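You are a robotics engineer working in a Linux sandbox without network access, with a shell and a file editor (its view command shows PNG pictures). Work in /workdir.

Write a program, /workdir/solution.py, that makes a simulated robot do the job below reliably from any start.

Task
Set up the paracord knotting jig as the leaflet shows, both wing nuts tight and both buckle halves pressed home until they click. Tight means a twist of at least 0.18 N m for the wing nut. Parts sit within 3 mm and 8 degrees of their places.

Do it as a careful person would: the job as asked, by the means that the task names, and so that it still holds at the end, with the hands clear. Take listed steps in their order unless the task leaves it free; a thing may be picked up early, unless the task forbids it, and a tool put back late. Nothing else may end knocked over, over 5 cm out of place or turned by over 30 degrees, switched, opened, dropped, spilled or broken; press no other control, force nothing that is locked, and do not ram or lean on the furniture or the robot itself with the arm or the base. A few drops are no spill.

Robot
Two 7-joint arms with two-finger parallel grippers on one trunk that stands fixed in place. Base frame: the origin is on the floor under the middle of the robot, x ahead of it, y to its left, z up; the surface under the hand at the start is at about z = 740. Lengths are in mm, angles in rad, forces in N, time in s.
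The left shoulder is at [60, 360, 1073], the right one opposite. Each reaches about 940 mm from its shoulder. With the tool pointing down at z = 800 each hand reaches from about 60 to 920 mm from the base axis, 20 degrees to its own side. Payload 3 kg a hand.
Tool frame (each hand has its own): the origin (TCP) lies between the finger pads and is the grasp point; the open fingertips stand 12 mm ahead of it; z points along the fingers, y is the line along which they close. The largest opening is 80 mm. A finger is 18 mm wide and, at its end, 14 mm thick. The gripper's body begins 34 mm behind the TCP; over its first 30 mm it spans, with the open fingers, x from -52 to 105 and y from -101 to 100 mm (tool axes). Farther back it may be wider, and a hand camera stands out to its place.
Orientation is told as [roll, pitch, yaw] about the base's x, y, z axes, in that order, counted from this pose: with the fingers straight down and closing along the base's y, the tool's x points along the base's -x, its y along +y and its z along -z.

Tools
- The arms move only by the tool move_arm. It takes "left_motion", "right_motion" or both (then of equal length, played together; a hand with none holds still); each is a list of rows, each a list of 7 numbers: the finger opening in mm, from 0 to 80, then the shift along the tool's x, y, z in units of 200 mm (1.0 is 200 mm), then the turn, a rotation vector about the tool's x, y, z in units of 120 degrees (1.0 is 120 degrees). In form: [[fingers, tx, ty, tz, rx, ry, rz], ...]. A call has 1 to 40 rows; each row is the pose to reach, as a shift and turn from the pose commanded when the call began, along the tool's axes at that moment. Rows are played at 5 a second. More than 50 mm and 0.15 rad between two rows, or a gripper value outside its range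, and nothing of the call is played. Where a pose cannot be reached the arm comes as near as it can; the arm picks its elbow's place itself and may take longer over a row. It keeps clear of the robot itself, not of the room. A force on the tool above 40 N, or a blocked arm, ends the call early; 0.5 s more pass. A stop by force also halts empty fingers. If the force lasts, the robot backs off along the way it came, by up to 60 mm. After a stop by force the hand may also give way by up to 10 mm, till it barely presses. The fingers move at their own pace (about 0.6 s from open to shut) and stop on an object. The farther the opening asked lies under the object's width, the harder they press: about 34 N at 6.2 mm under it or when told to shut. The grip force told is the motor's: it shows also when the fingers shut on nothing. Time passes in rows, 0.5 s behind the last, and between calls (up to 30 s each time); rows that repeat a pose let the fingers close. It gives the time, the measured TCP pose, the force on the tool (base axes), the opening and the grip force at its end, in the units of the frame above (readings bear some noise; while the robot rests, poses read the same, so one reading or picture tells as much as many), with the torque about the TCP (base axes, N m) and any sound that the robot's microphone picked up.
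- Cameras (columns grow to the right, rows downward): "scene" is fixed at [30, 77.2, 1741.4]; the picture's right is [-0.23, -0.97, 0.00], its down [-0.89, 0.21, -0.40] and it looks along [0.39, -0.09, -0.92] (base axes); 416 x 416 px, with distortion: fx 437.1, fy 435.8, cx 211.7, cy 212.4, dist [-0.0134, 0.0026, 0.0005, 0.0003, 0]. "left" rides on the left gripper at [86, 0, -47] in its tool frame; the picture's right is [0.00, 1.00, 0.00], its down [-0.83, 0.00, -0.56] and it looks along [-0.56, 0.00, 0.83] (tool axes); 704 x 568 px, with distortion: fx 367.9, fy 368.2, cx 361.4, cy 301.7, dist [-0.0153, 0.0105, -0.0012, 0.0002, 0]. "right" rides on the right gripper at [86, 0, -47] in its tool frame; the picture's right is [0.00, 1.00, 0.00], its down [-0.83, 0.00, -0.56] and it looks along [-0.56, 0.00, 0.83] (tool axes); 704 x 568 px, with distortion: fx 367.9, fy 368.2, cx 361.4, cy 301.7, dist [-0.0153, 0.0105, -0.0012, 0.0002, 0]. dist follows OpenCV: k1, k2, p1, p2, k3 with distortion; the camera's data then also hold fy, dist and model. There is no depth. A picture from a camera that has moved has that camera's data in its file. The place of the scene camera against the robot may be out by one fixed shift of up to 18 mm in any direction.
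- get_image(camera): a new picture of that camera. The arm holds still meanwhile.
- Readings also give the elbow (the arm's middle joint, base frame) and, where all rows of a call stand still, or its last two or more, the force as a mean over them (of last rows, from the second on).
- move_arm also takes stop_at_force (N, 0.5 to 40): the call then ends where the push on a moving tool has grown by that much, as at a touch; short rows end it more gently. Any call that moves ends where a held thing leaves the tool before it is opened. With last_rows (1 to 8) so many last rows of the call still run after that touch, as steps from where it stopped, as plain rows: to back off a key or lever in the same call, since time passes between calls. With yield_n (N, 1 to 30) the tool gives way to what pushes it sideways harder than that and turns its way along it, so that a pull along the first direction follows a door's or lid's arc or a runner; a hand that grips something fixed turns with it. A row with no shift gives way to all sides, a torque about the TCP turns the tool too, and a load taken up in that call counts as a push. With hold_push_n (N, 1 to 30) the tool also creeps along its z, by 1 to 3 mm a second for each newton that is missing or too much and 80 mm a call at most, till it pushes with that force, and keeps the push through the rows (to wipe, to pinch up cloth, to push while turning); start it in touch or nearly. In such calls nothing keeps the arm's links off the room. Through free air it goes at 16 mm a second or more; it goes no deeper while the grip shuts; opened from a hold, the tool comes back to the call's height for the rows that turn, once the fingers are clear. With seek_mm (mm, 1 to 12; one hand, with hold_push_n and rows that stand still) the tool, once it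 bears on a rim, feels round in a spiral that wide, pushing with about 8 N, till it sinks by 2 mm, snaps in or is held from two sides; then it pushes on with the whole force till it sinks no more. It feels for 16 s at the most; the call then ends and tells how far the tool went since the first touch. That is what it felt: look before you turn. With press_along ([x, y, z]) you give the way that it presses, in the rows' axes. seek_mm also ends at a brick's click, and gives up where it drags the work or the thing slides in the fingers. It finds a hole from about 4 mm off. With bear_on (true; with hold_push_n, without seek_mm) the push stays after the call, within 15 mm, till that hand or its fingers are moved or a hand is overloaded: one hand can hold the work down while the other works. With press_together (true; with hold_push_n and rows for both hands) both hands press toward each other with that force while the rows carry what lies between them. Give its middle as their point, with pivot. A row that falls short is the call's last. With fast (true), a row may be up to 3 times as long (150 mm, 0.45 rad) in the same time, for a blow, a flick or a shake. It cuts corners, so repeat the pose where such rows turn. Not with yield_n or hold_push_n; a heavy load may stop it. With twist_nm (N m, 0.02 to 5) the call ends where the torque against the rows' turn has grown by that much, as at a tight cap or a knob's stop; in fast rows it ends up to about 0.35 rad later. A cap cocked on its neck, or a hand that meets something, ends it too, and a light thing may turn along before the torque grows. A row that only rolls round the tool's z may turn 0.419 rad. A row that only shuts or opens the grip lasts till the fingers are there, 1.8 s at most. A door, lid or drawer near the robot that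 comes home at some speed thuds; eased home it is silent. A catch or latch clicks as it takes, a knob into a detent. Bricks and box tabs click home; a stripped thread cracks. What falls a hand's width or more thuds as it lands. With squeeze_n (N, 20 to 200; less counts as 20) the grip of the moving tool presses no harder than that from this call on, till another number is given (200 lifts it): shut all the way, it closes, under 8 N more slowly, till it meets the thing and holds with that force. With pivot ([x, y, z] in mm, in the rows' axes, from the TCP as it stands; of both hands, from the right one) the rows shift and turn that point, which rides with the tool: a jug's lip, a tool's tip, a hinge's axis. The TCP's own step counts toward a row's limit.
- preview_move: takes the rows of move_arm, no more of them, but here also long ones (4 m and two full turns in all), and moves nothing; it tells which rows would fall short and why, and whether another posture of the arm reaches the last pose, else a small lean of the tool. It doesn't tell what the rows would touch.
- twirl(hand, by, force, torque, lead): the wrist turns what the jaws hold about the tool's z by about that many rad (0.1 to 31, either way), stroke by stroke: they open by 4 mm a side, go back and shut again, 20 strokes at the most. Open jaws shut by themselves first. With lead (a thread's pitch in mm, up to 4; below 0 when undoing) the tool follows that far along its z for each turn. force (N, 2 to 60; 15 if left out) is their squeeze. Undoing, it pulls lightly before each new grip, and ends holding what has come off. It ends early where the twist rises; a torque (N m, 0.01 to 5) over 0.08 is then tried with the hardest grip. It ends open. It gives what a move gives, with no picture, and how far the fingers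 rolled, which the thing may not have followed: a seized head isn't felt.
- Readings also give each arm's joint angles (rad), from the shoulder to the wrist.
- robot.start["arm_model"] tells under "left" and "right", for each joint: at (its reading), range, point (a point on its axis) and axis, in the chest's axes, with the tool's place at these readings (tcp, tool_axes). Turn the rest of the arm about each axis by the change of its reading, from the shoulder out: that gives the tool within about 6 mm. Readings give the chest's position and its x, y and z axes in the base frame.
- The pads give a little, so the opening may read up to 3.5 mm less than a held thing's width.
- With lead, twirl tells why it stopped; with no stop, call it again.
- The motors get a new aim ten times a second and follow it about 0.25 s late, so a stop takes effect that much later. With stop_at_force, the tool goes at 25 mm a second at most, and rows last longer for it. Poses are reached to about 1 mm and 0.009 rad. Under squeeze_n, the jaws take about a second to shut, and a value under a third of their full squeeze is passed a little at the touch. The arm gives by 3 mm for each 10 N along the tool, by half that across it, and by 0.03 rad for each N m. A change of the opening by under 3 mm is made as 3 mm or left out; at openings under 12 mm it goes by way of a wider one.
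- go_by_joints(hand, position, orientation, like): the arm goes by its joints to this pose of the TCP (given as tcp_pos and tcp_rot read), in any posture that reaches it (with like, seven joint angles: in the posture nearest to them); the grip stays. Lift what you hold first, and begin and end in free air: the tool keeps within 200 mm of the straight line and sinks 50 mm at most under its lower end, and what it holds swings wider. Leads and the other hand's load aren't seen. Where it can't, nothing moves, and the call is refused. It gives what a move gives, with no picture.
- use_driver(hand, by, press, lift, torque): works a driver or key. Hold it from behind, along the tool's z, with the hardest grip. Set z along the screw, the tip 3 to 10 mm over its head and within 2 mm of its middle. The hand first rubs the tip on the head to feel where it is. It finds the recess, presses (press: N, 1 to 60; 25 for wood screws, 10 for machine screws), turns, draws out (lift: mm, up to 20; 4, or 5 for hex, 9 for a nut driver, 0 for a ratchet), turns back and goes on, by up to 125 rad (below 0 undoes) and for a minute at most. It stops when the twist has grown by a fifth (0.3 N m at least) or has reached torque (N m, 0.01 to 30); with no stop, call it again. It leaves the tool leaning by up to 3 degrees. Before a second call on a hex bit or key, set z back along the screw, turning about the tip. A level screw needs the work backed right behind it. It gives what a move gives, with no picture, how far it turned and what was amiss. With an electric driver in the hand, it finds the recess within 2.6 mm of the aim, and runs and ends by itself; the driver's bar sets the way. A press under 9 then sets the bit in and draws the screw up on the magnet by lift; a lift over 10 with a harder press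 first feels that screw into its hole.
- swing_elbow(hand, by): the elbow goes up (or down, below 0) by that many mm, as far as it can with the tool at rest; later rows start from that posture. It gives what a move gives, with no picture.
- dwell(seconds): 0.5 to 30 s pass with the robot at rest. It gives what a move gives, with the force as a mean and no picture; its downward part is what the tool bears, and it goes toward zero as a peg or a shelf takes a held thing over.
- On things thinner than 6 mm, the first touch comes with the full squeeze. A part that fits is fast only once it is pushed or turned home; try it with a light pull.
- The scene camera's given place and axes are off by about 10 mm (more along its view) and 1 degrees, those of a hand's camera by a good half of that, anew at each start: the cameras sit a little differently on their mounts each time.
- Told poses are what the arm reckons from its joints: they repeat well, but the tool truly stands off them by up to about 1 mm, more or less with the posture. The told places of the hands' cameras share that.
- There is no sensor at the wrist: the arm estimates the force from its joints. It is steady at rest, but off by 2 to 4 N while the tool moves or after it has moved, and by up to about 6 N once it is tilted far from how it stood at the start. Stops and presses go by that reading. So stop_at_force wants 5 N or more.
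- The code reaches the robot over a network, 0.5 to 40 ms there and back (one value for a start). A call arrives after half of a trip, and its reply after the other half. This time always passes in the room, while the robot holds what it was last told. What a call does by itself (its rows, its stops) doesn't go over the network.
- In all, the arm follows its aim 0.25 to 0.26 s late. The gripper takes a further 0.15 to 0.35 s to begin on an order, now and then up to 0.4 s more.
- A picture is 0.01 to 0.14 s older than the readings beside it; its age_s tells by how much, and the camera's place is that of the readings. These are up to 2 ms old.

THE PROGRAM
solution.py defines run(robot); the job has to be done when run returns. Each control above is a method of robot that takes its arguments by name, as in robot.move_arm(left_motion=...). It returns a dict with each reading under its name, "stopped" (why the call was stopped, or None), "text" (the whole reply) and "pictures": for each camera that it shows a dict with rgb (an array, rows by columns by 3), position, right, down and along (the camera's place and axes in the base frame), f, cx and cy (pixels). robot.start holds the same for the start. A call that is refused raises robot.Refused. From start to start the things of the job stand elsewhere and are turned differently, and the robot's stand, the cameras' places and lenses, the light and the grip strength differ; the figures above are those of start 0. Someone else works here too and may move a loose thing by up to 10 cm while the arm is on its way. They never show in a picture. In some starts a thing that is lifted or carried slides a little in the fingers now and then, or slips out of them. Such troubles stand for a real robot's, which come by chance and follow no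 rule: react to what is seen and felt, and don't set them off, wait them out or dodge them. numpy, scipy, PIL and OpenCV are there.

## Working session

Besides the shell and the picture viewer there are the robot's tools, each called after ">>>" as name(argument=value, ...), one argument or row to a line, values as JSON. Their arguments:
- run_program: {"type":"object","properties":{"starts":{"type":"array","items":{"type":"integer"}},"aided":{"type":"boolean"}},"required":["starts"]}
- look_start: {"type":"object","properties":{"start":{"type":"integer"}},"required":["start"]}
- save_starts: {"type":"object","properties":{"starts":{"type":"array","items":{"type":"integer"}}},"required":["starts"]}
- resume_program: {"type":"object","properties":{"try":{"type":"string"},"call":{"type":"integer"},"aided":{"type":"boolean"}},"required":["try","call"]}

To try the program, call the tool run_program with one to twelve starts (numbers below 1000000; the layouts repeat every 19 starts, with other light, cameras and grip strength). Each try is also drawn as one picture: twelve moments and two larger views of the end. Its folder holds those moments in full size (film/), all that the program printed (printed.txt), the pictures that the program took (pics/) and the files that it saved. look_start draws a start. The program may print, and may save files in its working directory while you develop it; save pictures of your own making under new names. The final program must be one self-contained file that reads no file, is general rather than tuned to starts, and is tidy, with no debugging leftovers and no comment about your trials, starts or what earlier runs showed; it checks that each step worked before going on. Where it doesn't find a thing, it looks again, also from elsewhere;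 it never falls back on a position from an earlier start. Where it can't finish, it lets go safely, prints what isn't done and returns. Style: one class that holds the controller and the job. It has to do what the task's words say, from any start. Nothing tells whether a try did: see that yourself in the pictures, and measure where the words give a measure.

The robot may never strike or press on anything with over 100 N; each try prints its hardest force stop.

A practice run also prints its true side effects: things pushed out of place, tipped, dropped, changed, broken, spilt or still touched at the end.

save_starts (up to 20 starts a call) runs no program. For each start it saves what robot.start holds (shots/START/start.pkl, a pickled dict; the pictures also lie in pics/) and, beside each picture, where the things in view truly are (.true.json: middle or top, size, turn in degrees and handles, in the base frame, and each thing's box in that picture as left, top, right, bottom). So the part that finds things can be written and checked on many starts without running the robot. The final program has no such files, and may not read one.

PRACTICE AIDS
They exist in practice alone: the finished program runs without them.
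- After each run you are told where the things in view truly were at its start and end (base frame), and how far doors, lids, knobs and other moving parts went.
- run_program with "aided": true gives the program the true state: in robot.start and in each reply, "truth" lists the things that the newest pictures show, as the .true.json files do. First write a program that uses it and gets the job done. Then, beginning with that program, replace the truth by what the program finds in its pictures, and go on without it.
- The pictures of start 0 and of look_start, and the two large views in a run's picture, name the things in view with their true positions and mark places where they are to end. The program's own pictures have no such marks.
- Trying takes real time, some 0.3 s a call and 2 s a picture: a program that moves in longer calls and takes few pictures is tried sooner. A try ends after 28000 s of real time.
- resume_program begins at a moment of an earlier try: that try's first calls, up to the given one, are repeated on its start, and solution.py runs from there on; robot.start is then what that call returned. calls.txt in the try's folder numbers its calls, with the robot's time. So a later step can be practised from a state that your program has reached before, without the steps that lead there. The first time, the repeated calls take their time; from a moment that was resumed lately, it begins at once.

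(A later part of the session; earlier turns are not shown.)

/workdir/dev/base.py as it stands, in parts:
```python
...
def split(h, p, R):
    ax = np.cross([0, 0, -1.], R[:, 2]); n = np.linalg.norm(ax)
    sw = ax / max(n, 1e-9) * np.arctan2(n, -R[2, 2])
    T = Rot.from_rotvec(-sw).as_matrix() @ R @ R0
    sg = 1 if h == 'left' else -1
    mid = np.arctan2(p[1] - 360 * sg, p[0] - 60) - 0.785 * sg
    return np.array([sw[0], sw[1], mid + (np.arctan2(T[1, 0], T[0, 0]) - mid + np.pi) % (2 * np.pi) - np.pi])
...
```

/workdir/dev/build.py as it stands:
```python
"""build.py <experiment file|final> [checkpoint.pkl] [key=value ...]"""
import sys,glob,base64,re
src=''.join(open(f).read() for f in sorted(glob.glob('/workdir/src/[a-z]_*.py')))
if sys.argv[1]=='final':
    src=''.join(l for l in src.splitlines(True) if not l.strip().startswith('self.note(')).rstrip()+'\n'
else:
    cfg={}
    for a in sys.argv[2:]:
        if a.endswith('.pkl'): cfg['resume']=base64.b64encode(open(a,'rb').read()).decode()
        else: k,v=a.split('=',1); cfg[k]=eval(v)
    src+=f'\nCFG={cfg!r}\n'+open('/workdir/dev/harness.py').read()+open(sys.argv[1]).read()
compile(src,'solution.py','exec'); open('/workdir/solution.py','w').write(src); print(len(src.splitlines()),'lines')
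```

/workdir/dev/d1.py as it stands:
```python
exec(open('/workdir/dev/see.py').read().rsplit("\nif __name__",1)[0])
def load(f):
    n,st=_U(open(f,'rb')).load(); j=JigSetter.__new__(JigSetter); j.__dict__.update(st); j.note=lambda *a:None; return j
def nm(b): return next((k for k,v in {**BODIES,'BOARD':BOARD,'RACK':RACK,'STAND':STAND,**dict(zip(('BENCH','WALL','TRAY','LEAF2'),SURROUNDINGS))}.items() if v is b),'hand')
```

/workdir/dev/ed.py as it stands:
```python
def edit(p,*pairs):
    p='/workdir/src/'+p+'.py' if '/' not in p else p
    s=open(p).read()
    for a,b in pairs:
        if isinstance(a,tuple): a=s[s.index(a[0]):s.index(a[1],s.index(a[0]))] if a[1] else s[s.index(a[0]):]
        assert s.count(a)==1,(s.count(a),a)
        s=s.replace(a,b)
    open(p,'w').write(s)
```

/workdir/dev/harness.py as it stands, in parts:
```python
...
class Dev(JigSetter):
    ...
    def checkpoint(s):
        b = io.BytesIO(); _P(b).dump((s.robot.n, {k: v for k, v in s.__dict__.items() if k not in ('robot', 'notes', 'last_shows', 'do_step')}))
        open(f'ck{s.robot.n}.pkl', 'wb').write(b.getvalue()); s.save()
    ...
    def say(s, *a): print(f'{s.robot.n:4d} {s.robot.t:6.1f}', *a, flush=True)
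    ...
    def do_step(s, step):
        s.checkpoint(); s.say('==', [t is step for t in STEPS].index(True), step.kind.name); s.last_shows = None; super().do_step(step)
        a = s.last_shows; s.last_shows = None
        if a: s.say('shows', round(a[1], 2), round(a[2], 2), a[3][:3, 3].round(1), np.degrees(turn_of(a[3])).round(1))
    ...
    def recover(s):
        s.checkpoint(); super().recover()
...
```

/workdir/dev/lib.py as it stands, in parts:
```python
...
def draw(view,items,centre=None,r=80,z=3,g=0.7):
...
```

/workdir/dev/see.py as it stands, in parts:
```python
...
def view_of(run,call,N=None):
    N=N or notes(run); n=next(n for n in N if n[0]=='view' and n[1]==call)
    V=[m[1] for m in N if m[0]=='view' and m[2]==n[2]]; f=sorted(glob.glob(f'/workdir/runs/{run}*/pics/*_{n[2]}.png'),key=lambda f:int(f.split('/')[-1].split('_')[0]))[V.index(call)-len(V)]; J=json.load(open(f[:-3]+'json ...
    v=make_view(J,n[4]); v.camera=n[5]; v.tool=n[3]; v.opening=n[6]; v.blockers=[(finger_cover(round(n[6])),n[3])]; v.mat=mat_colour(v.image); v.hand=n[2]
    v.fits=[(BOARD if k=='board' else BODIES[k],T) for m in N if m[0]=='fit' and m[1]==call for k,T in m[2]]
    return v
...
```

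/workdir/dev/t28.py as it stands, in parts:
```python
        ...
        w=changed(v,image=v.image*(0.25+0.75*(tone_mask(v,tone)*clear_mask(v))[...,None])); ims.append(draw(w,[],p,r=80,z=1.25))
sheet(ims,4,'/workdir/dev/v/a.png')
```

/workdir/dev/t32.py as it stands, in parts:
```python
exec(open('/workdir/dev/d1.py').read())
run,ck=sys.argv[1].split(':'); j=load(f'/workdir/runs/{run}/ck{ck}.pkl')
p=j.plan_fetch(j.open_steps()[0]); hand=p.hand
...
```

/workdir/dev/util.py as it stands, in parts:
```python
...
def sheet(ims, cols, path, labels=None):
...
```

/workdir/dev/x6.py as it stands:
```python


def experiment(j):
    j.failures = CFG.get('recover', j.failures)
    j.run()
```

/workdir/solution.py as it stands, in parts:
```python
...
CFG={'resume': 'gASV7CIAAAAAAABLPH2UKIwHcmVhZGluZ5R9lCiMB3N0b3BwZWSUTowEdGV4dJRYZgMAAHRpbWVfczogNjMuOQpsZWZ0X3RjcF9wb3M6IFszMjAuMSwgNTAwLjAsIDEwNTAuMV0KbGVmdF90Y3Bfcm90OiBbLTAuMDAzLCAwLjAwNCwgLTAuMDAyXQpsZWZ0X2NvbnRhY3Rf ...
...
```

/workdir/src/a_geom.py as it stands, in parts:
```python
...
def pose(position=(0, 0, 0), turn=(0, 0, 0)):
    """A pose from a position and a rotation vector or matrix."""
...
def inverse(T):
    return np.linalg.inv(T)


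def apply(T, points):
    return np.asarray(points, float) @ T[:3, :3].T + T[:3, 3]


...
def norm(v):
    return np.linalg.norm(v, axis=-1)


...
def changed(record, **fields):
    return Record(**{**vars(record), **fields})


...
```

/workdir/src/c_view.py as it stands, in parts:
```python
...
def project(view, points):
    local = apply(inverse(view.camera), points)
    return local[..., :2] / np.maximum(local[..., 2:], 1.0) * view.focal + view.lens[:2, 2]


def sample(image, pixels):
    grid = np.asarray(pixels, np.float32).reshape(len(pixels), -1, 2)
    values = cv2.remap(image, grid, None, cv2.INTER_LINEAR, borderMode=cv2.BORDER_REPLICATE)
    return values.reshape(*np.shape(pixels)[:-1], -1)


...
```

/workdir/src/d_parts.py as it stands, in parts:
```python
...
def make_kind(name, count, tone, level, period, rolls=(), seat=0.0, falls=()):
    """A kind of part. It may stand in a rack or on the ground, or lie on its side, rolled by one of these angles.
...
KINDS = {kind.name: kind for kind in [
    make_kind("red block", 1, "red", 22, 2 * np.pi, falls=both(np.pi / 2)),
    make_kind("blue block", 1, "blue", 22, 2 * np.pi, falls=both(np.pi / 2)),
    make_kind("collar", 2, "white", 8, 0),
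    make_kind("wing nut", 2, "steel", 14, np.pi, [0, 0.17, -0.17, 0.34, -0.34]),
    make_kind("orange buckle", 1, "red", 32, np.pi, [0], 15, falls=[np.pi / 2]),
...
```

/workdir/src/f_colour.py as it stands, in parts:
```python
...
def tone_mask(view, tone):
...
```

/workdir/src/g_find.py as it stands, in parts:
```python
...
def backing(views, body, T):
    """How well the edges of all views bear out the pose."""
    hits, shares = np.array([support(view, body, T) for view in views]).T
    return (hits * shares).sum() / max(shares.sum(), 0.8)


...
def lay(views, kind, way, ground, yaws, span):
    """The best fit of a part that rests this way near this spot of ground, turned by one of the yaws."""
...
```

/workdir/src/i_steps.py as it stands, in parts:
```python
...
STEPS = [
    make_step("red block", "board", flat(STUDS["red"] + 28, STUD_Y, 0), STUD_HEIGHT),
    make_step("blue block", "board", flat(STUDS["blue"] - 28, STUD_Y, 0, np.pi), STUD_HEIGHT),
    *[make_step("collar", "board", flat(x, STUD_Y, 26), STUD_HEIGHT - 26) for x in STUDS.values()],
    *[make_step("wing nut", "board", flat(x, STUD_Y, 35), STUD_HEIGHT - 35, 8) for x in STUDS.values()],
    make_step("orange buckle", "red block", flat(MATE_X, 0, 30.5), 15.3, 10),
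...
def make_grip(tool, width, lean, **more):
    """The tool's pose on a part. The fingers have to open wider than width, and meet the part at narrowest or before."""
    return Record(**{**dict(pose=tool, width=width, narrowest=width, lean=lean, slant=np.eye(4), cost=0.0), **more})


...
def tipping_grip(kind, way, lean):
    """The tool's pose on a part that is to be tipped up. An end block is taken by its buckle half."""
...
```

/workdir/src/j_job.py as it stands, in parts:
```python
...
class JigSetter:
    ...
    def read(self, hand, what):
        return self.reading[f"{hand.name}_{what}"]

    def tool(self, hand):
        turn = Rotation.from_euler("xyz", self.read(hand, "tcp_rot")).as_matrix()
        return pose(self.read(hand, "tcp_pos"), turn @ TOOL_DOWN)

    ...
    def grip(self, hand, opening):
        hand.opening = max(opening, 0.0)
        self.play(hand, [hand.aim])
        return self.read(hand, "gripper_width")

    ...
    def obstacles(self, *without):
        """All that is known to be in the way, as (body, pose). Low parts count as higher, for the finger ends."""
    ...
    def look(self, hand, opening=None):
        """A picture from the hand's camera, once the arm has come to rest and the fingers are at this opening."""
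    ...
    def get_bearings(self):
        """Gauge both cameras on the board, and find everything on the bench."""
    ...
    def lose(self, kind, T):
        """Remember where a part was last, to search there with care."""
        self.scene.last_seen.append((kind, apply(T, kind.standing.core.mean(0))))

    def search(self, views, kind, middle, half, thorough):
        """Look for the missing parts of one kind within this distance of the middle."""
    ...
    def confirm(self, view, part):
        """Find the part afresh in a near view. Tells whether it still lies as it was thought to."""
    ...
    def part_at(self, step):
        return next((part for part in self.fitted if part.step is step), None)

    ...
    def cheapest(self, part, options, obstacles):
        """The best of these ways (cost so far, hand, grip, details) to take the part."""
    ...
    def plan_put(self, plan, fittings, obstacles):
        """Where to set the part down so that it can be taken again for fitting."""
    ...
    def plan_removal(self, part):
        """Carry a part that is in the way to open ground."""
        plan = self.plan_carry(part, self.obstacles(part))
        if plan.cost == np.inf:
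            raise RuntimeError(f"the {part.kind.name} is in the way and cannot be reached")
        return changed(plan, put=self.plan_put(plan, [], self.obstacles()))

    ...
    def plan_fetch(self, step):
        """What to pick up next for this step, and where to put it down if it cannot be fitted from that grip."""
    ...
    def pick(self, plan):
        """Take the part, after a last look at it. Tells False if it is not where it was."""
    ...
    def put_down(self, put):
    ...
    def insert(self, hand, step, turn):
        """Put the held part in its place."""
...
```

```bash
cd /workdir && cat > dev/x10.py <<'E'


def experiment(j):
    """topple parts on purpose, then see whether the program copes"""
    seed = int(abs(j.robot.start['left_tcp_pos'][0]) * 10)
    if not CFG.get('resume'): j.get_bearings()
    def untip(kind, w):
        for _ in range(4):
            part = next(p for p in j.loose if p.kind is kind)
            if part.way is not w.righted: j.say('other rest'); return False
            plan = j.cheapest(part, [(0, h, tipping_grip(kind, w, l), {}) for h in j.hands for l in (0.72, -0.98)], j.obstacles(part))
            if plan.cost == np.inf:
                plan = j.plan_removal(part)
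                if j.pick(plan): j.put_down(plan.put)
                continue
            put = j.plan_put(changed(plan, tilt=-0.14, part=changed(part, way=changed(w, righted=w))), [], j.obstacles(part))
            if j.pick(plan): j.put_down(put); j.say('TOPPLED', kind.name, put.part.pose[:3, 3].round()); return True
    for n, name in enumerate(CFG.get('kinds', ['red block', 'blue block', 'rod block', 'orange buckle', 'purple buckle'])):
        kind = KINDS[name]; step = next(s for s in STEPS if s.kind is kind)
        if j.part_at(step): continue
        j.open_steps = lambda: [step]
        try:
            for w in [] if CFG.get('recover') and j.failures else kind.toppled[:1 + seed % 2] if name == 'rod block' else [kind.toppled[(seed + n) % len(kind.toppled)]]:
                if untip(kind, w):
                    part = j.loose[-1]; j.lose(kind, part.pose); j.failures = 1
        except RuntimeError as e: j.say('harness', e); j.failures = 1
        if j.failures: j.loose = [p for p in j.loose if p.kind is not kind]
        for _ in range(3):
            try:
                if j.failures: j.recover()
                j.say('ways', [(round(p.score, 2), [w is p.way for w in kind.rests + kind.toppled].index(True)) for p in j.loose if p.kind is kind and hasattr(p, 'score')])
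                j.do_step(step); j.failures = 0; break
            except RuntimeError as e: print('Trouble:', e); j.failures += 1
E
sed -i "s/if k not in ('robot', 'notes', 'last_shows', 'do_step')/if k not in ('robot', 'notes', 'last_shows', 'do_step', 'open_steps')/" dev/harness.py
export OMP_NUM_THREADS=1 OPENBLAS_NUM_THREADS=1
cat > dev/t35.py <<'E'
"""offline: plans for toppled parts in a layout"""
exec(open('/workdir/dev/d1.py').read())
for run in sys.argv[1:]:
  j=load(f'/workdir/runs/{run}/ck60.pkl')
  for name in ['red block','blue block','rod block','orange buckle']:
    kind=KINDS[name]; step=next(s for s in STEPS if s.kind is kind); part=next(p for p in j.loose if p.kind is kind)
    if 'buckle' in name:
        s0=STEPS[0]; j.fitted=[Record(kind=s0.kind,pose=s0.place,step=s0,done=True)]; j.loose=[p for p in j.loose if p.kind is not s0.kind]
    old=part.way,part.pose; ground=part.pose@inverse(part.way.pose)
    for w in kind.toppled:
        part.way,part.pose=w,ground@w.pose; t=time.time()
        try:
            p=j.plan_fetch(step); T=p.put.pose@p.grip.pose
            print(run,name,p.part.kind.name,p.hand.name,'pick %.1f lean %.2f tilt %.2f put %.1f'%(p.cost,p.grip.lean,p.tilt,p.put.cost),T[:3,3].round(),T[:3,2].round(2),round(time.time()-t))
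        except RuntimeError as e: print(run,name,e,round(time.time()-t))
    part.way,part.pose=old
E
python dev/t35.py 047_start76 047_start92
```

```text
047_start76 red block red block left pick 5.6 lean 0.35 tilt 0.34 put 4.1 [396. 160. 789.] [-0.67  0.39 -0.64] 0
047_start76 red block red block left pick 4.6 lean 0.35 tilt 0.34 put 3.6 [363. 102. 789.] [-0.67  0.39 -0.64] 0
047_start76 blue block blue block right pick 4.3 lean 0.35 tilt 0.34 put 3.6 [ 377. -207.  791.] [-0.   -0.77 -0.64] 0
047_start76 blue block blue block right pick 6.3 lean 0.35 tilt 0.34 put 2.9 [ 443. -207.  791.] [ 0.   -0.77 -0.64] 0
047_start76 rod block rod block right pick 3.3 lean 0.50 tilt 0.19 put 5.6 [436.  35. 772.] [-0.39 -0.67 -0.64] 0
047_start76 rod block rod block left pick 4.0 lean 0.35 tilt 0.34 put 4.7 [435.  33. 790.] [ 0.39  0.67 -0.64] 1
047_start76 orange buckle there is no place to put the orange buckle down 3
047_start92 red block red block left pick 5.7 lean 0.35 tilt 0.34 put 5.2 [573. 107. 789.] [ 0.    0.77 -0.64] 0
047_start92 red block red block right pick 5.7 lean -0.78 tilt 0.17 put 6.0 [525. 148. 787.] [ 0.58 -0.   -0.81] 0
047_start92 blue block blue block right pick 6.0 lean -0.60 tilt 0.35 put 3.5 [507. -32. 791.] [-0.58  0.   -0.81] 0
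047_start92 blue block blue block right pick 4.5 lean -0.78 tilt 0.17 put 6.6 [525. -32. 789.] [ 0.58 -0.   -0.81] 0
047_start92 rod block rod block left pick 5.4 lean 0.18 tilt 0.51 put 4.8 [600. 113. 783.] [ 0.    0.77 -0.64] 0
047_start92 rod block rod block right pick 5.8 lean 0.50 tilt 0.19 put 7.8 [603. 115. 788.] [ 0.77  0.   -0.64] 1
047_start92 orange buckle orange buckle right pick 14.6 lean 0.35 tilt 0.00 put 7.6 [523. 105. 756.] [-0.2   0.28 -0.94] 2
```

```bash
cd /workdir && python - <<'E'
import sys; sys.path.insert(0,'dev')
from ed import edit
edit('i_steps',
('''    most = np.arctan2(way.size[2], way.size[0]) - 0.2 if way.toppled else np.inf
    return [(tipping_grip(kind, way, lean), tilt) for lean, tilt in tilts.items() if tilt < most]
''','''    return [(tipping_grip(kind, way, lean), tilt) for lean, tilt in tilts.items() if tilt < steepest(way)]
'''),
('''def tipping_grips(kind, way):''','''def steepest(way):
    """The greatest tilt from which a part that is being tipped out of this rest does not fall back."""
    return np.arctan2(way.size[2], way.size[0]) - 0.25 if way.toppled else 0.7


def tipping_grips(kind, way):'''),
('''        return [grounded(pose(turn=plan.tilt * way.pose[:3, :3] @ part.way.pose[1, :3]) @ way.pose)]
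''','''        tilts = np.linspace(plan.tilt, steepest(part.way), 3 if part.way.toppled else 1)
        return [grounded(pose(turn=tilt * way.pose[:3, :3] @ part.way.pose[1, :3]) @ way.pose) for tilt in tilts]
'''))
E
export OMP_NUM_THREADS=1 OPENBLAS_NUM_THREADS=1; python dev/t35.py 047_start76 047_start92 | grep -v "red\|blue"; sed -i 's/put = j.plan_put(changed(plan, tilt=-0.14, part=changed(part, way=changed(w, righted=w))), \[\], j.obstacles(part))/put = j.plan_put(changed(plan, tilt=-0.14, part=changed(part, way=changed(w, righted=w, toppled=False))), [], j.obstacles(part))/' dev/x10.py; python dev/build.py dev/x10.py
```

```text
047_start76 rod block rod block right pick 3.3 lean 0.50 tilt 0.19 put 5.6 [436.  35. 772.] [-0.39 -0.67 -0.64] 1
047_start76 rod block rod block left pick 4.1 lean 0.50 tilt 0.19 put 5.3 [431.  27. 788.] [ 0.39  0.67 -0.64] 0
047_start76 orange buckle orange buckle right pick 10.0 lean 0.18 tilt 0.51 put 7.7 [391. 144. 756.] [ 0.52 -0.3  -0.8 ] 3
047_start92 rod block rod block left pick 5.4 lean 0.18 tilt 0.51 put 4.8 [600. 113. 783.] [ 0.    0.77 -0.64] 0
047_start92 rod block rod block right pick 5.8 lean 0.50 tilt 0.19 put 7.8 [603. 115. 788.] [ 0.77  0.   -0.64] 1
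047_start92 orange buckle orange buckle right pick 14.6 lean 0.35 tilt 0.00 put 7.6 [523. 105. 756.] [-0.2   0.28 -0.94] 2
2077 lines
```

>>> run_program(
  starts=[76,77,78,92],
  aided=true,
)

```text
start 76: the program ran to its end; ended at 440 s after 261 calls; force stops 0; side effects: none; picture: runs/049_start76/film.png
truly, at the start (base frame, mm): jig board middle [560.0, -25.0, 772.0], turned -90.0 degrees; red end block middle [354.0, 149.0, 763.0], turned 40.0 degrees; nylon collar middle [442.0, 92.0, 744.0], turned 72.0 degrees; blue end block middle [413.0, -186.0, 764.0], turned 4.0 degrees; nylon collar middle [332.0, 57.0, 744.0], turned 97.0 degrees; rod block middle [450.0, 14.0, 758.0], turned -136.0 degrees; knotting rod middle [585.0, 307.0, 792.0], turned -85.0 degrees; cord peg middle [365.0, 291.0, 760.0], turned 89.0 degrees; knotting rod middle [589.0, 259.0, 792.0], turned -85.0 degrees; cord peg middle [565.0, 360.0, 760.0], turned -7.0 degrees; knotting rod middle [535.0, 303.0, 792.0], turned -85.0 degrees; cord peg middle [449.0, 190.0, 760.0], turned -49.0 degrees; knotting rod middle [539.0, 255.0, 792.0], turned -85.0 degrees; cord peg middle [345.0, -116.0, 760.0], turned 5.0 degrees; core ball middle [352.0, -338.0, 754.0], turned -83.0 degrees; rod spacer middle [403.0, -102.0, 745.0], turned 164.0 degrees
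truly, at the end (base frame, mm): jig board middle [560.0, -25.0, 772.0], turned -90.0 degrees; red end block middle [538.0, 123.0, 783.0], turned -90.0 degrees; nylon collar middle [442.0, 92.0, 744.0], turned 72.0 degrees; blue end block middle [539.0, -70.0, 784.0], turned 90.0 degrees; nylon collar middle [332.0, 57.0, 744.0], turned 97.0 degrees; rod block middle [450.0, 14.0, 758.0], turned -136.0 degrees; knotting rod middle [585.0, 307.0, 792.0], turned -85.0 degrees; cord peg middle [365.0, 291.0, 760.0], turned 89.0 degrees; knotting rod middle [589.0, 259.0, 792.0], turned -85.0 degrees; knotting rod middle [535.0, 303.0, 792.0], turned -85.0 degrees; cord peg middle [345.0, -116.0, 760.0], turned 5.0 degrees; core ball middle [352.0, -338.0, 754.0], turned -83.0 degrees; rod spacer middle [403.0, -102.0, 745.0], turned 164.0 degrees; lacing fid middle [645.0, -345.0, 784.0], turned -94.0 degrees; pronged buckle middle [602.0, -264.0, 745.0], turned 167.0 degrees; wing nut middle [371.0, -17.0, 748.0], turned 146.0 degrees
CRASH Traceback (most recent call last):
261 calls 439.6 s, fitted 2

start 77: the program ran to its end; ended at 803 s after 507 calls; force stops 0; side effects: none; picture: runs/049_start77/film.png
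truly, at the start (base frame, mm): jig board middle [522.0, 135.0, 772.0], turned -91.0 degrees; red end block middle [338.0, 253.0, 763.0], turned -109.0 degrees; nylon collar middle [701.0, 462.0, 744.0], turned 14.0 degrees; blue end block middle [335.0, 53.0, 764.0], turned 113.0 degrees; nylon collar middle [557.0, -99.0, 744.0], turned 39.0 degrees; rod block middle [362.0, 154.0, 758.0], turned -167.0 degrees; knotting rod middle [532.0, 434.0, 792.0], turned -90.0 degrees; cord peg middle [288.0, 395.0, 760.0], turned -73.0 degrees; knotting rod middle [532.0, 386.0, 792.0], turned -90.0 degrees; cord peg middle [429.0, 482.0, 760.0], turned 172.0 degrees; knotting rod middle [482.0, 434.0, 792.0], turned -90.0 degrees; cord peg middle [482.0, 483.0, 760.0], turned 24.0 degrees; knotting rod middle [482.0, 386.0, 792.0], turned -90.0 degrees; cord peg middle [430.0, 205.0, 760.0], turned -177.0 degrees; core ball middle [410.0, -61.0, 754.0], turned 58.0 degrees; rod spacer middle [414.0, 38.0, 745.0], turned -103.0 degrees
truly, at the end (base frame, mm): jig board middle [522.0, 135.0, 772.0], turned -91.0 degrees; red end block middle [503.0, 282.0, 783.0], turned -90.0 degrees; nylon collar middle [701.0, 462.0, 744.0], turned 14.0 degrees; blue end block middle [500.0, 90.0, 784.0], turned 88.0 degrees; nylon collar middle [557.0, -99.0, 744.0], turned 39.0 degrees; rod block middle [521.0, -15.0, 764.0], turned -91.0 degrees; knotting rod middle [532.0, 434.0, 792.0], turned -90.0 degrees; cord peg middle [288.0, 395.0, 760.0], turned -73.0 degrees; knotting rod middle [532.0, 386.0, 792.0], turned -90.0 degrees; cord peg middle [429.0, 482.0, 760.0], turned 172.0 degrees; knotting rod middle [482.0, 434.0, 792.0], turned -90.0 degrees; cord peg middle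 [482.0, 483.0, 760.0], turned 24.0 degrees; knotting rod middle [482.0, 386.0, 792.0], turned -90.0 degrees; cord peg middle [430.0, 205.0, 760.0], turned -177.0 degrees; core ball middle [410.0, -61.0, 754.0], turned 58.0 degrees; rod spacer middle [414.0, 38.0, 745.0], turned -103.0 degrees
507 calls 802.9 s, fitted 5

start 78: the program ran to its end; ended at 971 s after 583 calls; force stops 0; side effects: none; picture: runs/049_start78/film.png
truly, at the start (base frame, mm): jig board middle [560.0, -25.0, 772.0], turned -90.0 degrees; red end block middle [369.0, 104.0, 763.0], turned -79.0 degrees; nylon collar middle [687.0, 268.0, 744.0], turned 94.0 degrees; blue end block middle [426.0, -219.0, 764.0], turned -123.0 degrees; nylon collar middle [455.0, -126.0, 744.0], turned -155.0 degrees; rod block middle [409.0, 5.0, 758.0], turned -95.0 degrees; knotting rod middle [560.0, 299.0, 792.0], turned -90.0 degrees; cord peg middle [351.0, 194.0, 760.0], turned -122.0 degrees; knotting rod middle [560.0, 251.0, 792.0], turned -90.0 degrees; cord peg middle [478.0, 362.0, 760.0], turned 105.0 degrees; knotting rod middle [510.0, 299.0, 792.0], turned -90.0 degrees; cord peg middle [670.0, 351.0, 760.0], turned -91.0 degrees; knotting rod middle [510.0, 251.0, 792.0], turned -90.0 degrees; cord peg middle [437.0, 93.0, 760.0], turned -46.0 degrees; core ball middle [545.0, -465.0, 754.0], turned 12.0 degrees; rod spacer middle [388.0, -82.0, 745.0], turned 91.0 degrees
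truly, at the end (base frame, mm): jig board middle [560.0, -25.0, 772.0], turned -90.0 degrees; red end block middle [538.0, 123.0, 783.0], turned -90.0 degrees; blue end block middle [539.0, -70.0, 784.0], turned 90.0 degrees; nylon collar middle [455.0, -126.0, 744.0], turned -155.0 degrees; rod block middle [561.0, -174.0, 764.0], turned -90.0 degrees; knotting rod middle [560.0, 299.0, 792.0], turned -90.0 degrees; cord peg middle [351.0, 194.0, 760.0], turned -122.0 degrees; knotting rod middle [560.0, 251.0, 792.0], turned -90.0 degrees; cord peg middle [478.0, 362.0, 760.0], turned 105.0 degrees; knotting rod middle [510.0, 299.0, 792.0], turned -90.0 degrees; knotting rod middle [510.0, 251.0, 792.0], turned -90.0 degrees; cord peg middle [437.0, 93.0, 760.0], turned -46.0 degrees; core ball middle [545.0, -465.0, 754.0], turned 12.0 degrees; rod spacer middle [388.0, -82.0, 745.0], turned 91.0 degrees; lacing fid middle [551.0, -344.0, 784.0], turned -100.0 degrees; pronged buckle middle [538.0, 90.0, 808.0], turned 90.0 degrees
583 calls 971.1 s, fitted 5

start 92: the program ran to its end; ended at 1082 s after 649 calls; force stops 0; side effects: none; picture: runs/049_start92/film.png
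truly, at the start (base frame, mm): jig board middle [710.0, 25.0, 772.0], turned -90.0 degrees; red end block middle [511.0, 131.0, 763.0], turned 119.0 degrees; nylon collar middle [595.0, -63.0, 744.0], turned -174.0 degrees; blue end block middle [519.0, -91.0, 764.0], turned 104.0 degrees; nylon collar middle [485.0, -223.0, 744.0], turned -72.0 degrees; rod block middle [597.0, 186.0, 758.0], turned -83.0 degrees; knotting rod middle [704.0, 323.0, 792.0], turned -91.0 degrees; cord peg middle [522.0, 30.0, 760.0], turned -81.0 degrees; knotting rod middle [703.0, 275.0, 792.0], turned -91.0 degrees; cord peg middle [824.0, 280.0, 760.0], turned -93.0 degrees; knotting rod middle [654.0, 324.0, 792.0], turned -91.0 degrees; cord peg middle [665.0, 385.0, 760.0], turned 55.0 degrees; knotting rod middle [653.0, 276.0, 792.0], turned -91.0 degrees; cord peg middle [510.0, 383.0, 760.0], turned -59.0 degrees; core ball middle [615.0, -249.0, 774.0], turned 96.0 degrees; rod spacer middle [578.0, 22.0, 745.0], turned -103.0 degrees
truly, at the end (base frame, mm): jig board middle [710.0, 25.0, 772.0], turned -90.0 degrees; red end block middle [689.0, 172.0, 783.0], turned -89.0 degrees; nylon collar middle [595.0, -63.0, 744.0], turned -174.0 degrees; blue end block middle [688.0, -19.0, 784.0], turned 89.0 degrees; nylon collar middle [485.0, -223.0, 744.0], turned -72.0 degrees; rod block middle [711.0, -125.0, 764.0], turned -180.0 degrees; cord peg middle [522.0, 30.0, 760.0], turned -81.0 degrees; cord peg middle [824.0, 280.0, 760.0], turned -93.0 degrees; core ball middle [615.0, -249.0, 774.0], turned 96.0 degrees; rod spacer middle [578.0, 22.0, 745.0], turned -103.0 degrees; lacing fid middle [699.0, -270.0, 784.0], turned -88.0 degrees; pronged buckle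 middle [689.0, 139.0, 808.0], turned -90.0 degrees; wing nut middle [480.0, 298.0, 748.0], turned -97.0 degrees; hollow buckle middle [689.0, 14.0, 808.0], turned -90.0 degrees; wing nut middle [478.0, -271.0, 748.0], turned 151.0 degrees; jig leaflet middle [891.0, 26.0, 873.0], turned -90.0 degrees
649 calls 1082.5 s, fitted 5
```

```bash
cd /workdir; for s in 76 77 78 92; do echo "## $s"; grep -v " mouth \| lower \| place \| press \| unload \|heard: snap\| load 0.[5-9]\| == " runs/049_start$s/log.txt | sed 's/stock.*MISSING/MISSING/; s/  */ /g' | grep -v "MISSING \[\]" | cut -c1-120; done
```

```text
## 76
 6 6.4 found 0.56 0.54 [646.78 -24.79 740. ]
 78 119.3 TOPPLED red block [410. 176. 760.]
 119 168.7 ways [(np.float64(0.74), 1)]
 119 168.7 plan red block [411. 178. 760.] right cost 5.27 lean 0.35 yaw 0.51
 137 224.0 plan red block [390. 125. 740.] right cost 2.70 lean 0.00 yaw 4.19
 141 234.2 confirm 0.72 [-5.97 4.58] True
 157 260.7 shows 0.77 0.97 [-0.5 0.5 -0.1] [ 0.1 -0.4 0.3]
 175 290.0 TOPPLED blue block [ 431. -227. 760.]
 216 340.3 ways [(np.float64(0.57), 2)]
 216 340.3 plan blue block [ 435. -228. 760.] left cost 4.91 lean 0.50 yaw -0.47
 234 400.5 plan blue block [ 410. -235. 740.] right cost 1.60 lean 0.00 yaw 1.57
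 257 434.4 shows 0.82 0.91 [ 0.4 -0.5 -0.2] [-0. -0.4 0.1]
 261 439.6 confirm 0.17 [-0.5 -0.24] True
CRASH Traceback (most recent call last):
 File "solution.py", line 2040, in run
 try: experiment(job)
 ~~~~~~~~~~^^^^^
 File "solution.py", line 2068, in experiment
 if untip(kind, w):
 ~~~~~^^^^^^^^^
 File "solution.py", line 2053, in untip
 part = next(p for p in j.loose if p.kind is kind)
StopIteration

## 77
 6 6.5 found 0.51 0.45 [594.4 126.4 740. ]
 [61 preview_move] right hand would fall short: row 23 (row 23: the arm would meet the other arm; short by 14.0 mm and 0
 [64 preview_move] right hand would fall short: row 22, 23 (row 22: the arm would meet the other arm; short by 9.0 mm an
 64 96.7 harness the right arm cannot reach far enough
 101 130.8 ways [(np.float64(0.7), 0)]
 101 130.8 plan red block [338. 253. 740.] left cost 3.40 lean 0.00 yaw 1.24
 126 197.2 shows 0.7 0.97 [ 0.6 -0.1 0.5] [ 0. -0.1 -0.4]
 135 214.2 width 9.9 5.7 [319.2 82.1 785.3]
 135 214.2 harness the left hand missed the blue block
 176 257.7 ways [(np.float64(0.6), 0)]
 176 257.7 plan blue block [335. 52. 740.] left cost 3.86 lean 0.00 yaw -1.17
 201 321.6 shows 0.68 0.97 [-0.3 0.3 0.3] [ 0.1 -0.3 -0.2]
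 221 356.4 TOPPLED rod block [334. 145. 768.]
 262 403.8 ways [(np.float64(0.46), 1)]
 262 403.8 plan rod block [335. 145. 768.] left cost 3.27 lean -0.78 yaw 0.00
 280 461.6 plan rod block [371. 145. 740.] right cost 2.04 lean 0.00 yaw 0.52
 287 476.6 confirm 0.77 [5.43 3.4 ] True
 303 498.6 shows 0.84 0.83 [ 0.6 0.3 -0.6] [-0.2 0.1 0. ]
 366 591.4 ways []
 366 591.4 plan orange buckle [331. 27. 745.] right cost 4.60 lean 0.30 yaw 1.57
 471 750.5 ways []
 471 750.5 plan purple buckle [333. 49. 745.] right cost 2.73 lean 0.00 yaw 1.57
 484 765.4 load 0.49 [-0.61 0.2 -0.35] [ 0. 0.9 -0. ] 0.4
## 78
 6 6.1 found 0.68 0.62 [639.26 -41.92 740. ]
 78 122.2 TOPPLED red block [421. 165. 760.]
 119 170.3 ways [(np.float64(0.71), 1)]
 119 170.3 plan red block [422. 166. 760.] left cost 4.99 lean 0.50 yaw 1.04
 137 227.6 plan red block [389. 125. 740.] right cost 4.17 lean 0.00 yaw 4.19
 144 245.2 confirm 0.77 [-2.67 2.06] True
 162 273.9 shows 0.74 0.89 [-0.7 0.4 -0.3] [ 0.1 -0.1 -0.1]
 181 302.4 TOPPLED blue block [411. 133. 760.]
 222 354.6 ways [(np.float64(0.6), 2)]
 222 354.6 plan blue block [410. 134. 760.] right cost 5.45 lean 0.35 yaw -0.52
 237 411.2 plan blue block [370. 105. 740.] right cost 2.20 lean 0.00 yaw 1.57
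 241 416.9 confirm 0.73 [ 4.97 -0.09] True
 257 440.5 shows 0.77 0.91 [ 0.3 -0.4 -0.4] [ 0.1 -0.5 -0.1]
 261 446.6 confirm 0.46 [-0.21 0.12] True
 275 468.5 TOPPLED rod block [430. -13. 768.]
 316 513.4 ways [(np.float64(0.64), 1)]
 316 513.4 plan rod block [432. -15. 768.] left cost 4.00 lean 0.35 yaw -1.56
 323 552.7 confirm 0.47 [0.23 0.22] True
 334 569.8 plan rod block [409. 25. 740.] right cost 2.39 lean 0.00 yaw 1.05
 341 581.7 confirm 0.6 [2.13 3.24] True
 359 605.7 shows 0.69 0.83 [-0.5 1. -0.9] [-0.2 -0.1 0.1]
 381 645.5 confirm 0.47 [-1.38 1.61] True
 428 718.5 ways []
 428 718.5 plan orange buckle [390. 84. 746.] left cost 6.67 lean 0.20 yaw -1.57
 458 761.7 base 0.66 [-0.58 0.27 -0.44] [ 0. 0. -0.1]
 543 908.6 ways []
 543 908.6 plan purple buckle [404. 74. 746.] left cost 2.81 lean 0.00 yaw -2.62
 574 958.4 load 0.45 [-0.27 -0.1 0.18] [-0.1 -0.1 0.1] 0.3
 574 958.4 base 0.66 [-0.36 -0.61 -0.51] [ 0. 0. -0.1]
## 92
 6 6.7 found 0.74 0.46 [797.75 21.67 740. ]
 78 119.8 TOPPLED red block [529. 95. 760.]
 119 164.7 ways [(np.float64(0.74), 2)]
 119 164.7 plan red block [527. 96. 760.] right cost 6.10 lean 0.35 yaw 2.12
 137 220.6 plan red block [520. 115. 740.] left cost 2.46 lean 0.00 yaw -1.57
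 144 232.5 confirm 0.71 [4.98 0.79] True
 157 256.9 feel 0.45 [-0.14 -0.14 -0.45]
 161 260.5 shows 0.79 0.97 [0.3 0.1 0.3] [ 0.2 -0.1 -0.4]
 173 282.6 width 9.9 5.7 [514.8 -58.6 784.7]
 173 282.6 harness the right hand missed the blue block
 214 328.2 ways [(np.float64(0.73), 0)]
 214 328.2 plan blue block [519. -91. 740.] right cost 1.23 lean 0.00 yaw 1.81
 234 386.2 shows 0.79 0.9 [ 0.2 -0.6 0.1] [-0. -0.4 -0. ]
 249 412.4 TOPPLED rod block [578. 155. 768.]
 256 424.2 confirm 0.64 [3.62 1.65] True
 285 473.1 TOPPLED rod block [560. 135. 776.]
 326 517.4 ways [(np.float64(0.7), 2)]
 326 517.4 plan rod block [561. 131. 776.] right cost 4.36 lean 0.50 yaw 0.00
 343 572.7 plan rod block [542. 155. 768.] left cost 4.11 lean -0.60 yaw 0.00
 361 602.4 plan rod block [560. 135. 740.] right cost 1.79 lean 0.00 yaw -0.00
 368 614.4 confirm 0.79 [ 0.19 -5.33] True
 384 636.9 shows 0.83 0.83 [ 0.3 0.5 -0.7] [-0.2 0.1 0.1]
 433 726.2 width 29.4 37.0 [560.2 135.7 800.3]
 433 726.2 harness the orange buckle does not sit in the right hand
 [434 move_arm] stopped in row 1 (right hand): the held thing left the tool
 474 772.8 ways [(np.float64(0.63), 2)]
 474 772.8 plan orange buckle [580. 138. 745.] left cost 1.51 lean 0.00 yaw 0.06
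 494 834.0 plan orange buckle [542. 135. 745.] right cost 5.26 lean 0.20 yaw 0.00
 608 1022.3 ways []
 608 1022.3 plan purple buckle [ 552. -159. 745.] right cost 2.41 lean 0.00 yaw 1.05
 640 1069.6 load 0.49 [ 1.33 0.11 -1.61] [ 0.3 0.1 -0.2] -2.0
 640 1069.6 base 0.73 [ 0.31 -0.7 -0.13] [ 0. 0. -0.1]
```

```bash
cd /workdir && export OMP_NUM_THREADS=1 OPENBLAS_NUM_THREADS=1; python - <<'E'
import sys; sys.path.insert(0,'dev')
from ed import edit
edit('i_steps',('"blue block": (4.2, 2.3, 17)','"blue block": (10.2, 2.3, 17)'),('''    return make_grip(inverse(way.pose) @ tool, width, lean)


def steepest''','''    return make_grip(inverse(way.pose) @ tool, width, lean, narrowest=width - 5)


def steepest'''))
E
cat > dev/t36.py <<'E'
exec(open('/workdir/dev/d1.py').read())
ims=[]
for a in sys.argv[1:]:
    run,c,ck,name=a.split(':'); j=load(f'/workdir/runs/{run}/ck{ck}.pkl'); v=view_of(run,int(c)); k=KINDS[name.replace('_',' ')]
    if v.mat is None: v.mat=j.hands[v.hand=='right'].mat
    p=min((p for p in j.loose if p.kind is k),key=lambda p:norm(p.pose[:2,3]-v.tool[:2,3]))
    fit=lay([v],k,p.way,p.pose@inverse(p.way.pose),[0],5); px=project(v,apply(fit.pose,p.way.core)); m=sample(tone_mask(v,k.tone),px).mean(); L=sample(v.fields['log'],px)
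    print(a,round(fit.score,2),round(backing([v],p.way.body,fit.pose),2),m,np.percentile(L,[10,50,90],axis=0).round(2).T.tolist())
    ims.append(cv2.resize(draw(v,[(k.body,fit.pose)],None,z=1),(496,400)))
sheet(ims,min(4,len(ims)),'/workdir/dev/v/a.png')
E
python dev/t36.py 049_start76:261:216:rod_block 049_start78:261:222:rod_block
```

```text
049_start76:261:216:rod_block 0.17 0.56 0.0 [[-0.04, 0.24, 0.38], [0.56, 0.59, 0.62], [0.15, 0.19, 0.21]]
049_start78:261:222:rod_block 0.46 0.46 0.7335205 [[-1.1, -0.61, 0.34], [0.88, 0.95, 1.05], [-0.42, -0.38, 0.0]]
```

View /workdir/dev/v/a.png

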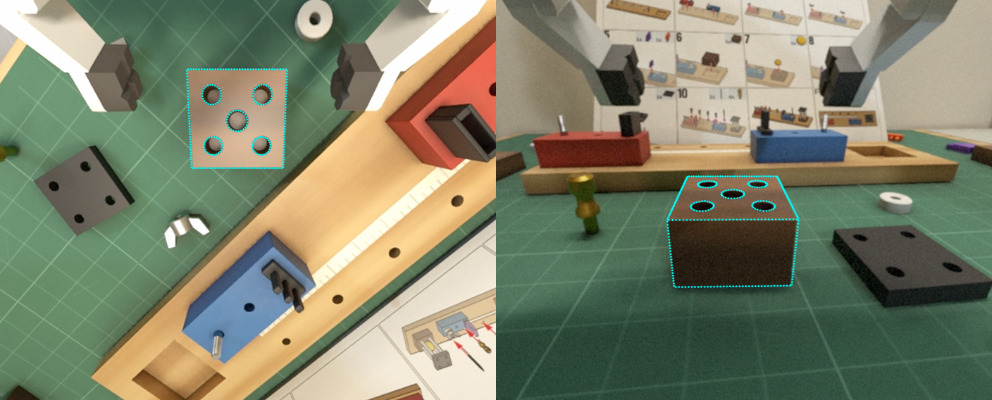

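```bash
cd /workdir && export OMP_NUM_THREADS=1 OPENBLAS_NUM_THREADS=1; python - <<'E'
import sys; sys.path.insert(0,'dev')
from ed import edit
edit('j_job',('''> 0.6:  # the hand's shadow may dull its colour''','''> 0.5:  # shadow or glare may hide its colour'''),
('''    def confirm(self, view, part):
        """Find the part afresh in a near view.''','''    def confirm(self, hand, view, part):
        """Find the part afresh in a near view.'''),
('''        self.lose(part.kind, part.pose)
        self.search([view]''','''        self.lose(part.kind, part.pose)
        self.mishaps.append((hand.side, hand.aim))
        self.search([view]'''),
('self.confirm(self.look(hand, plan.opening), part)','self.confirm(hand, self.look(hand, plan.opening), part)'))
edit('d_parts',('make_kind("collar", 2, "white", 8, 0),','make_kind("collar", 2, "white", 8, 0, falls=[0]),'),
('"black", 8, np.pi / 2),','"black", 8, np.pi / 2, falls=[0]),'))
edit('i_steps',('''"purple buckle": (32.4, 5, 12),
''','''"purple buckle": (32.4, 5, 12), "collar": (22, 5, 6), "spacer": (50, 5, 12),
'''))
E
sed -i "s/for name in \['red block','blue block','rod block','orange buckle'\]/for name in ['collar']/; s/if 'buckle' in name:/if 1:/" dev/t35.py; python dev/t35.py 047_start76 047_start92; python dev/build.py dev/x6.py
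```

```text
2050 linesTraceback (most recent call last):
  File "/workdir/dev/t35.py", line 13, in <module>
    p=j.plan_fetch(step); T=p.put.pose@p.grip.pose
                            ^^^^^
AttributeError: 'types.SimpleNamespace' object has no attribute 'put'
```

```bash
cd /workdir && export OMP_NUM_THREADS=1 OPENBLAS_NUM_THREADS=1; sed -i "s/    old=part.way,part.pose;/    j.loose=[p for p in j.loose if p is part or p.kind is not kind]; old=part.way,part.pose;/" dev/t35.py; python dev/t35.py 047_start76 047_start92
```

```text
047_start76 collar collar left pick 5.8 lean -0.60 tilt 0.35 put 8.4 [369.  64. 753.] [ 0.29  0.17 -0.94] 18
047_start92 collar collar right pick 7.0 lean -0.44 tilt 0.51 put 7.7 [519.  95. 753.] [ 0.4  -0.11 -0.91] 7
```

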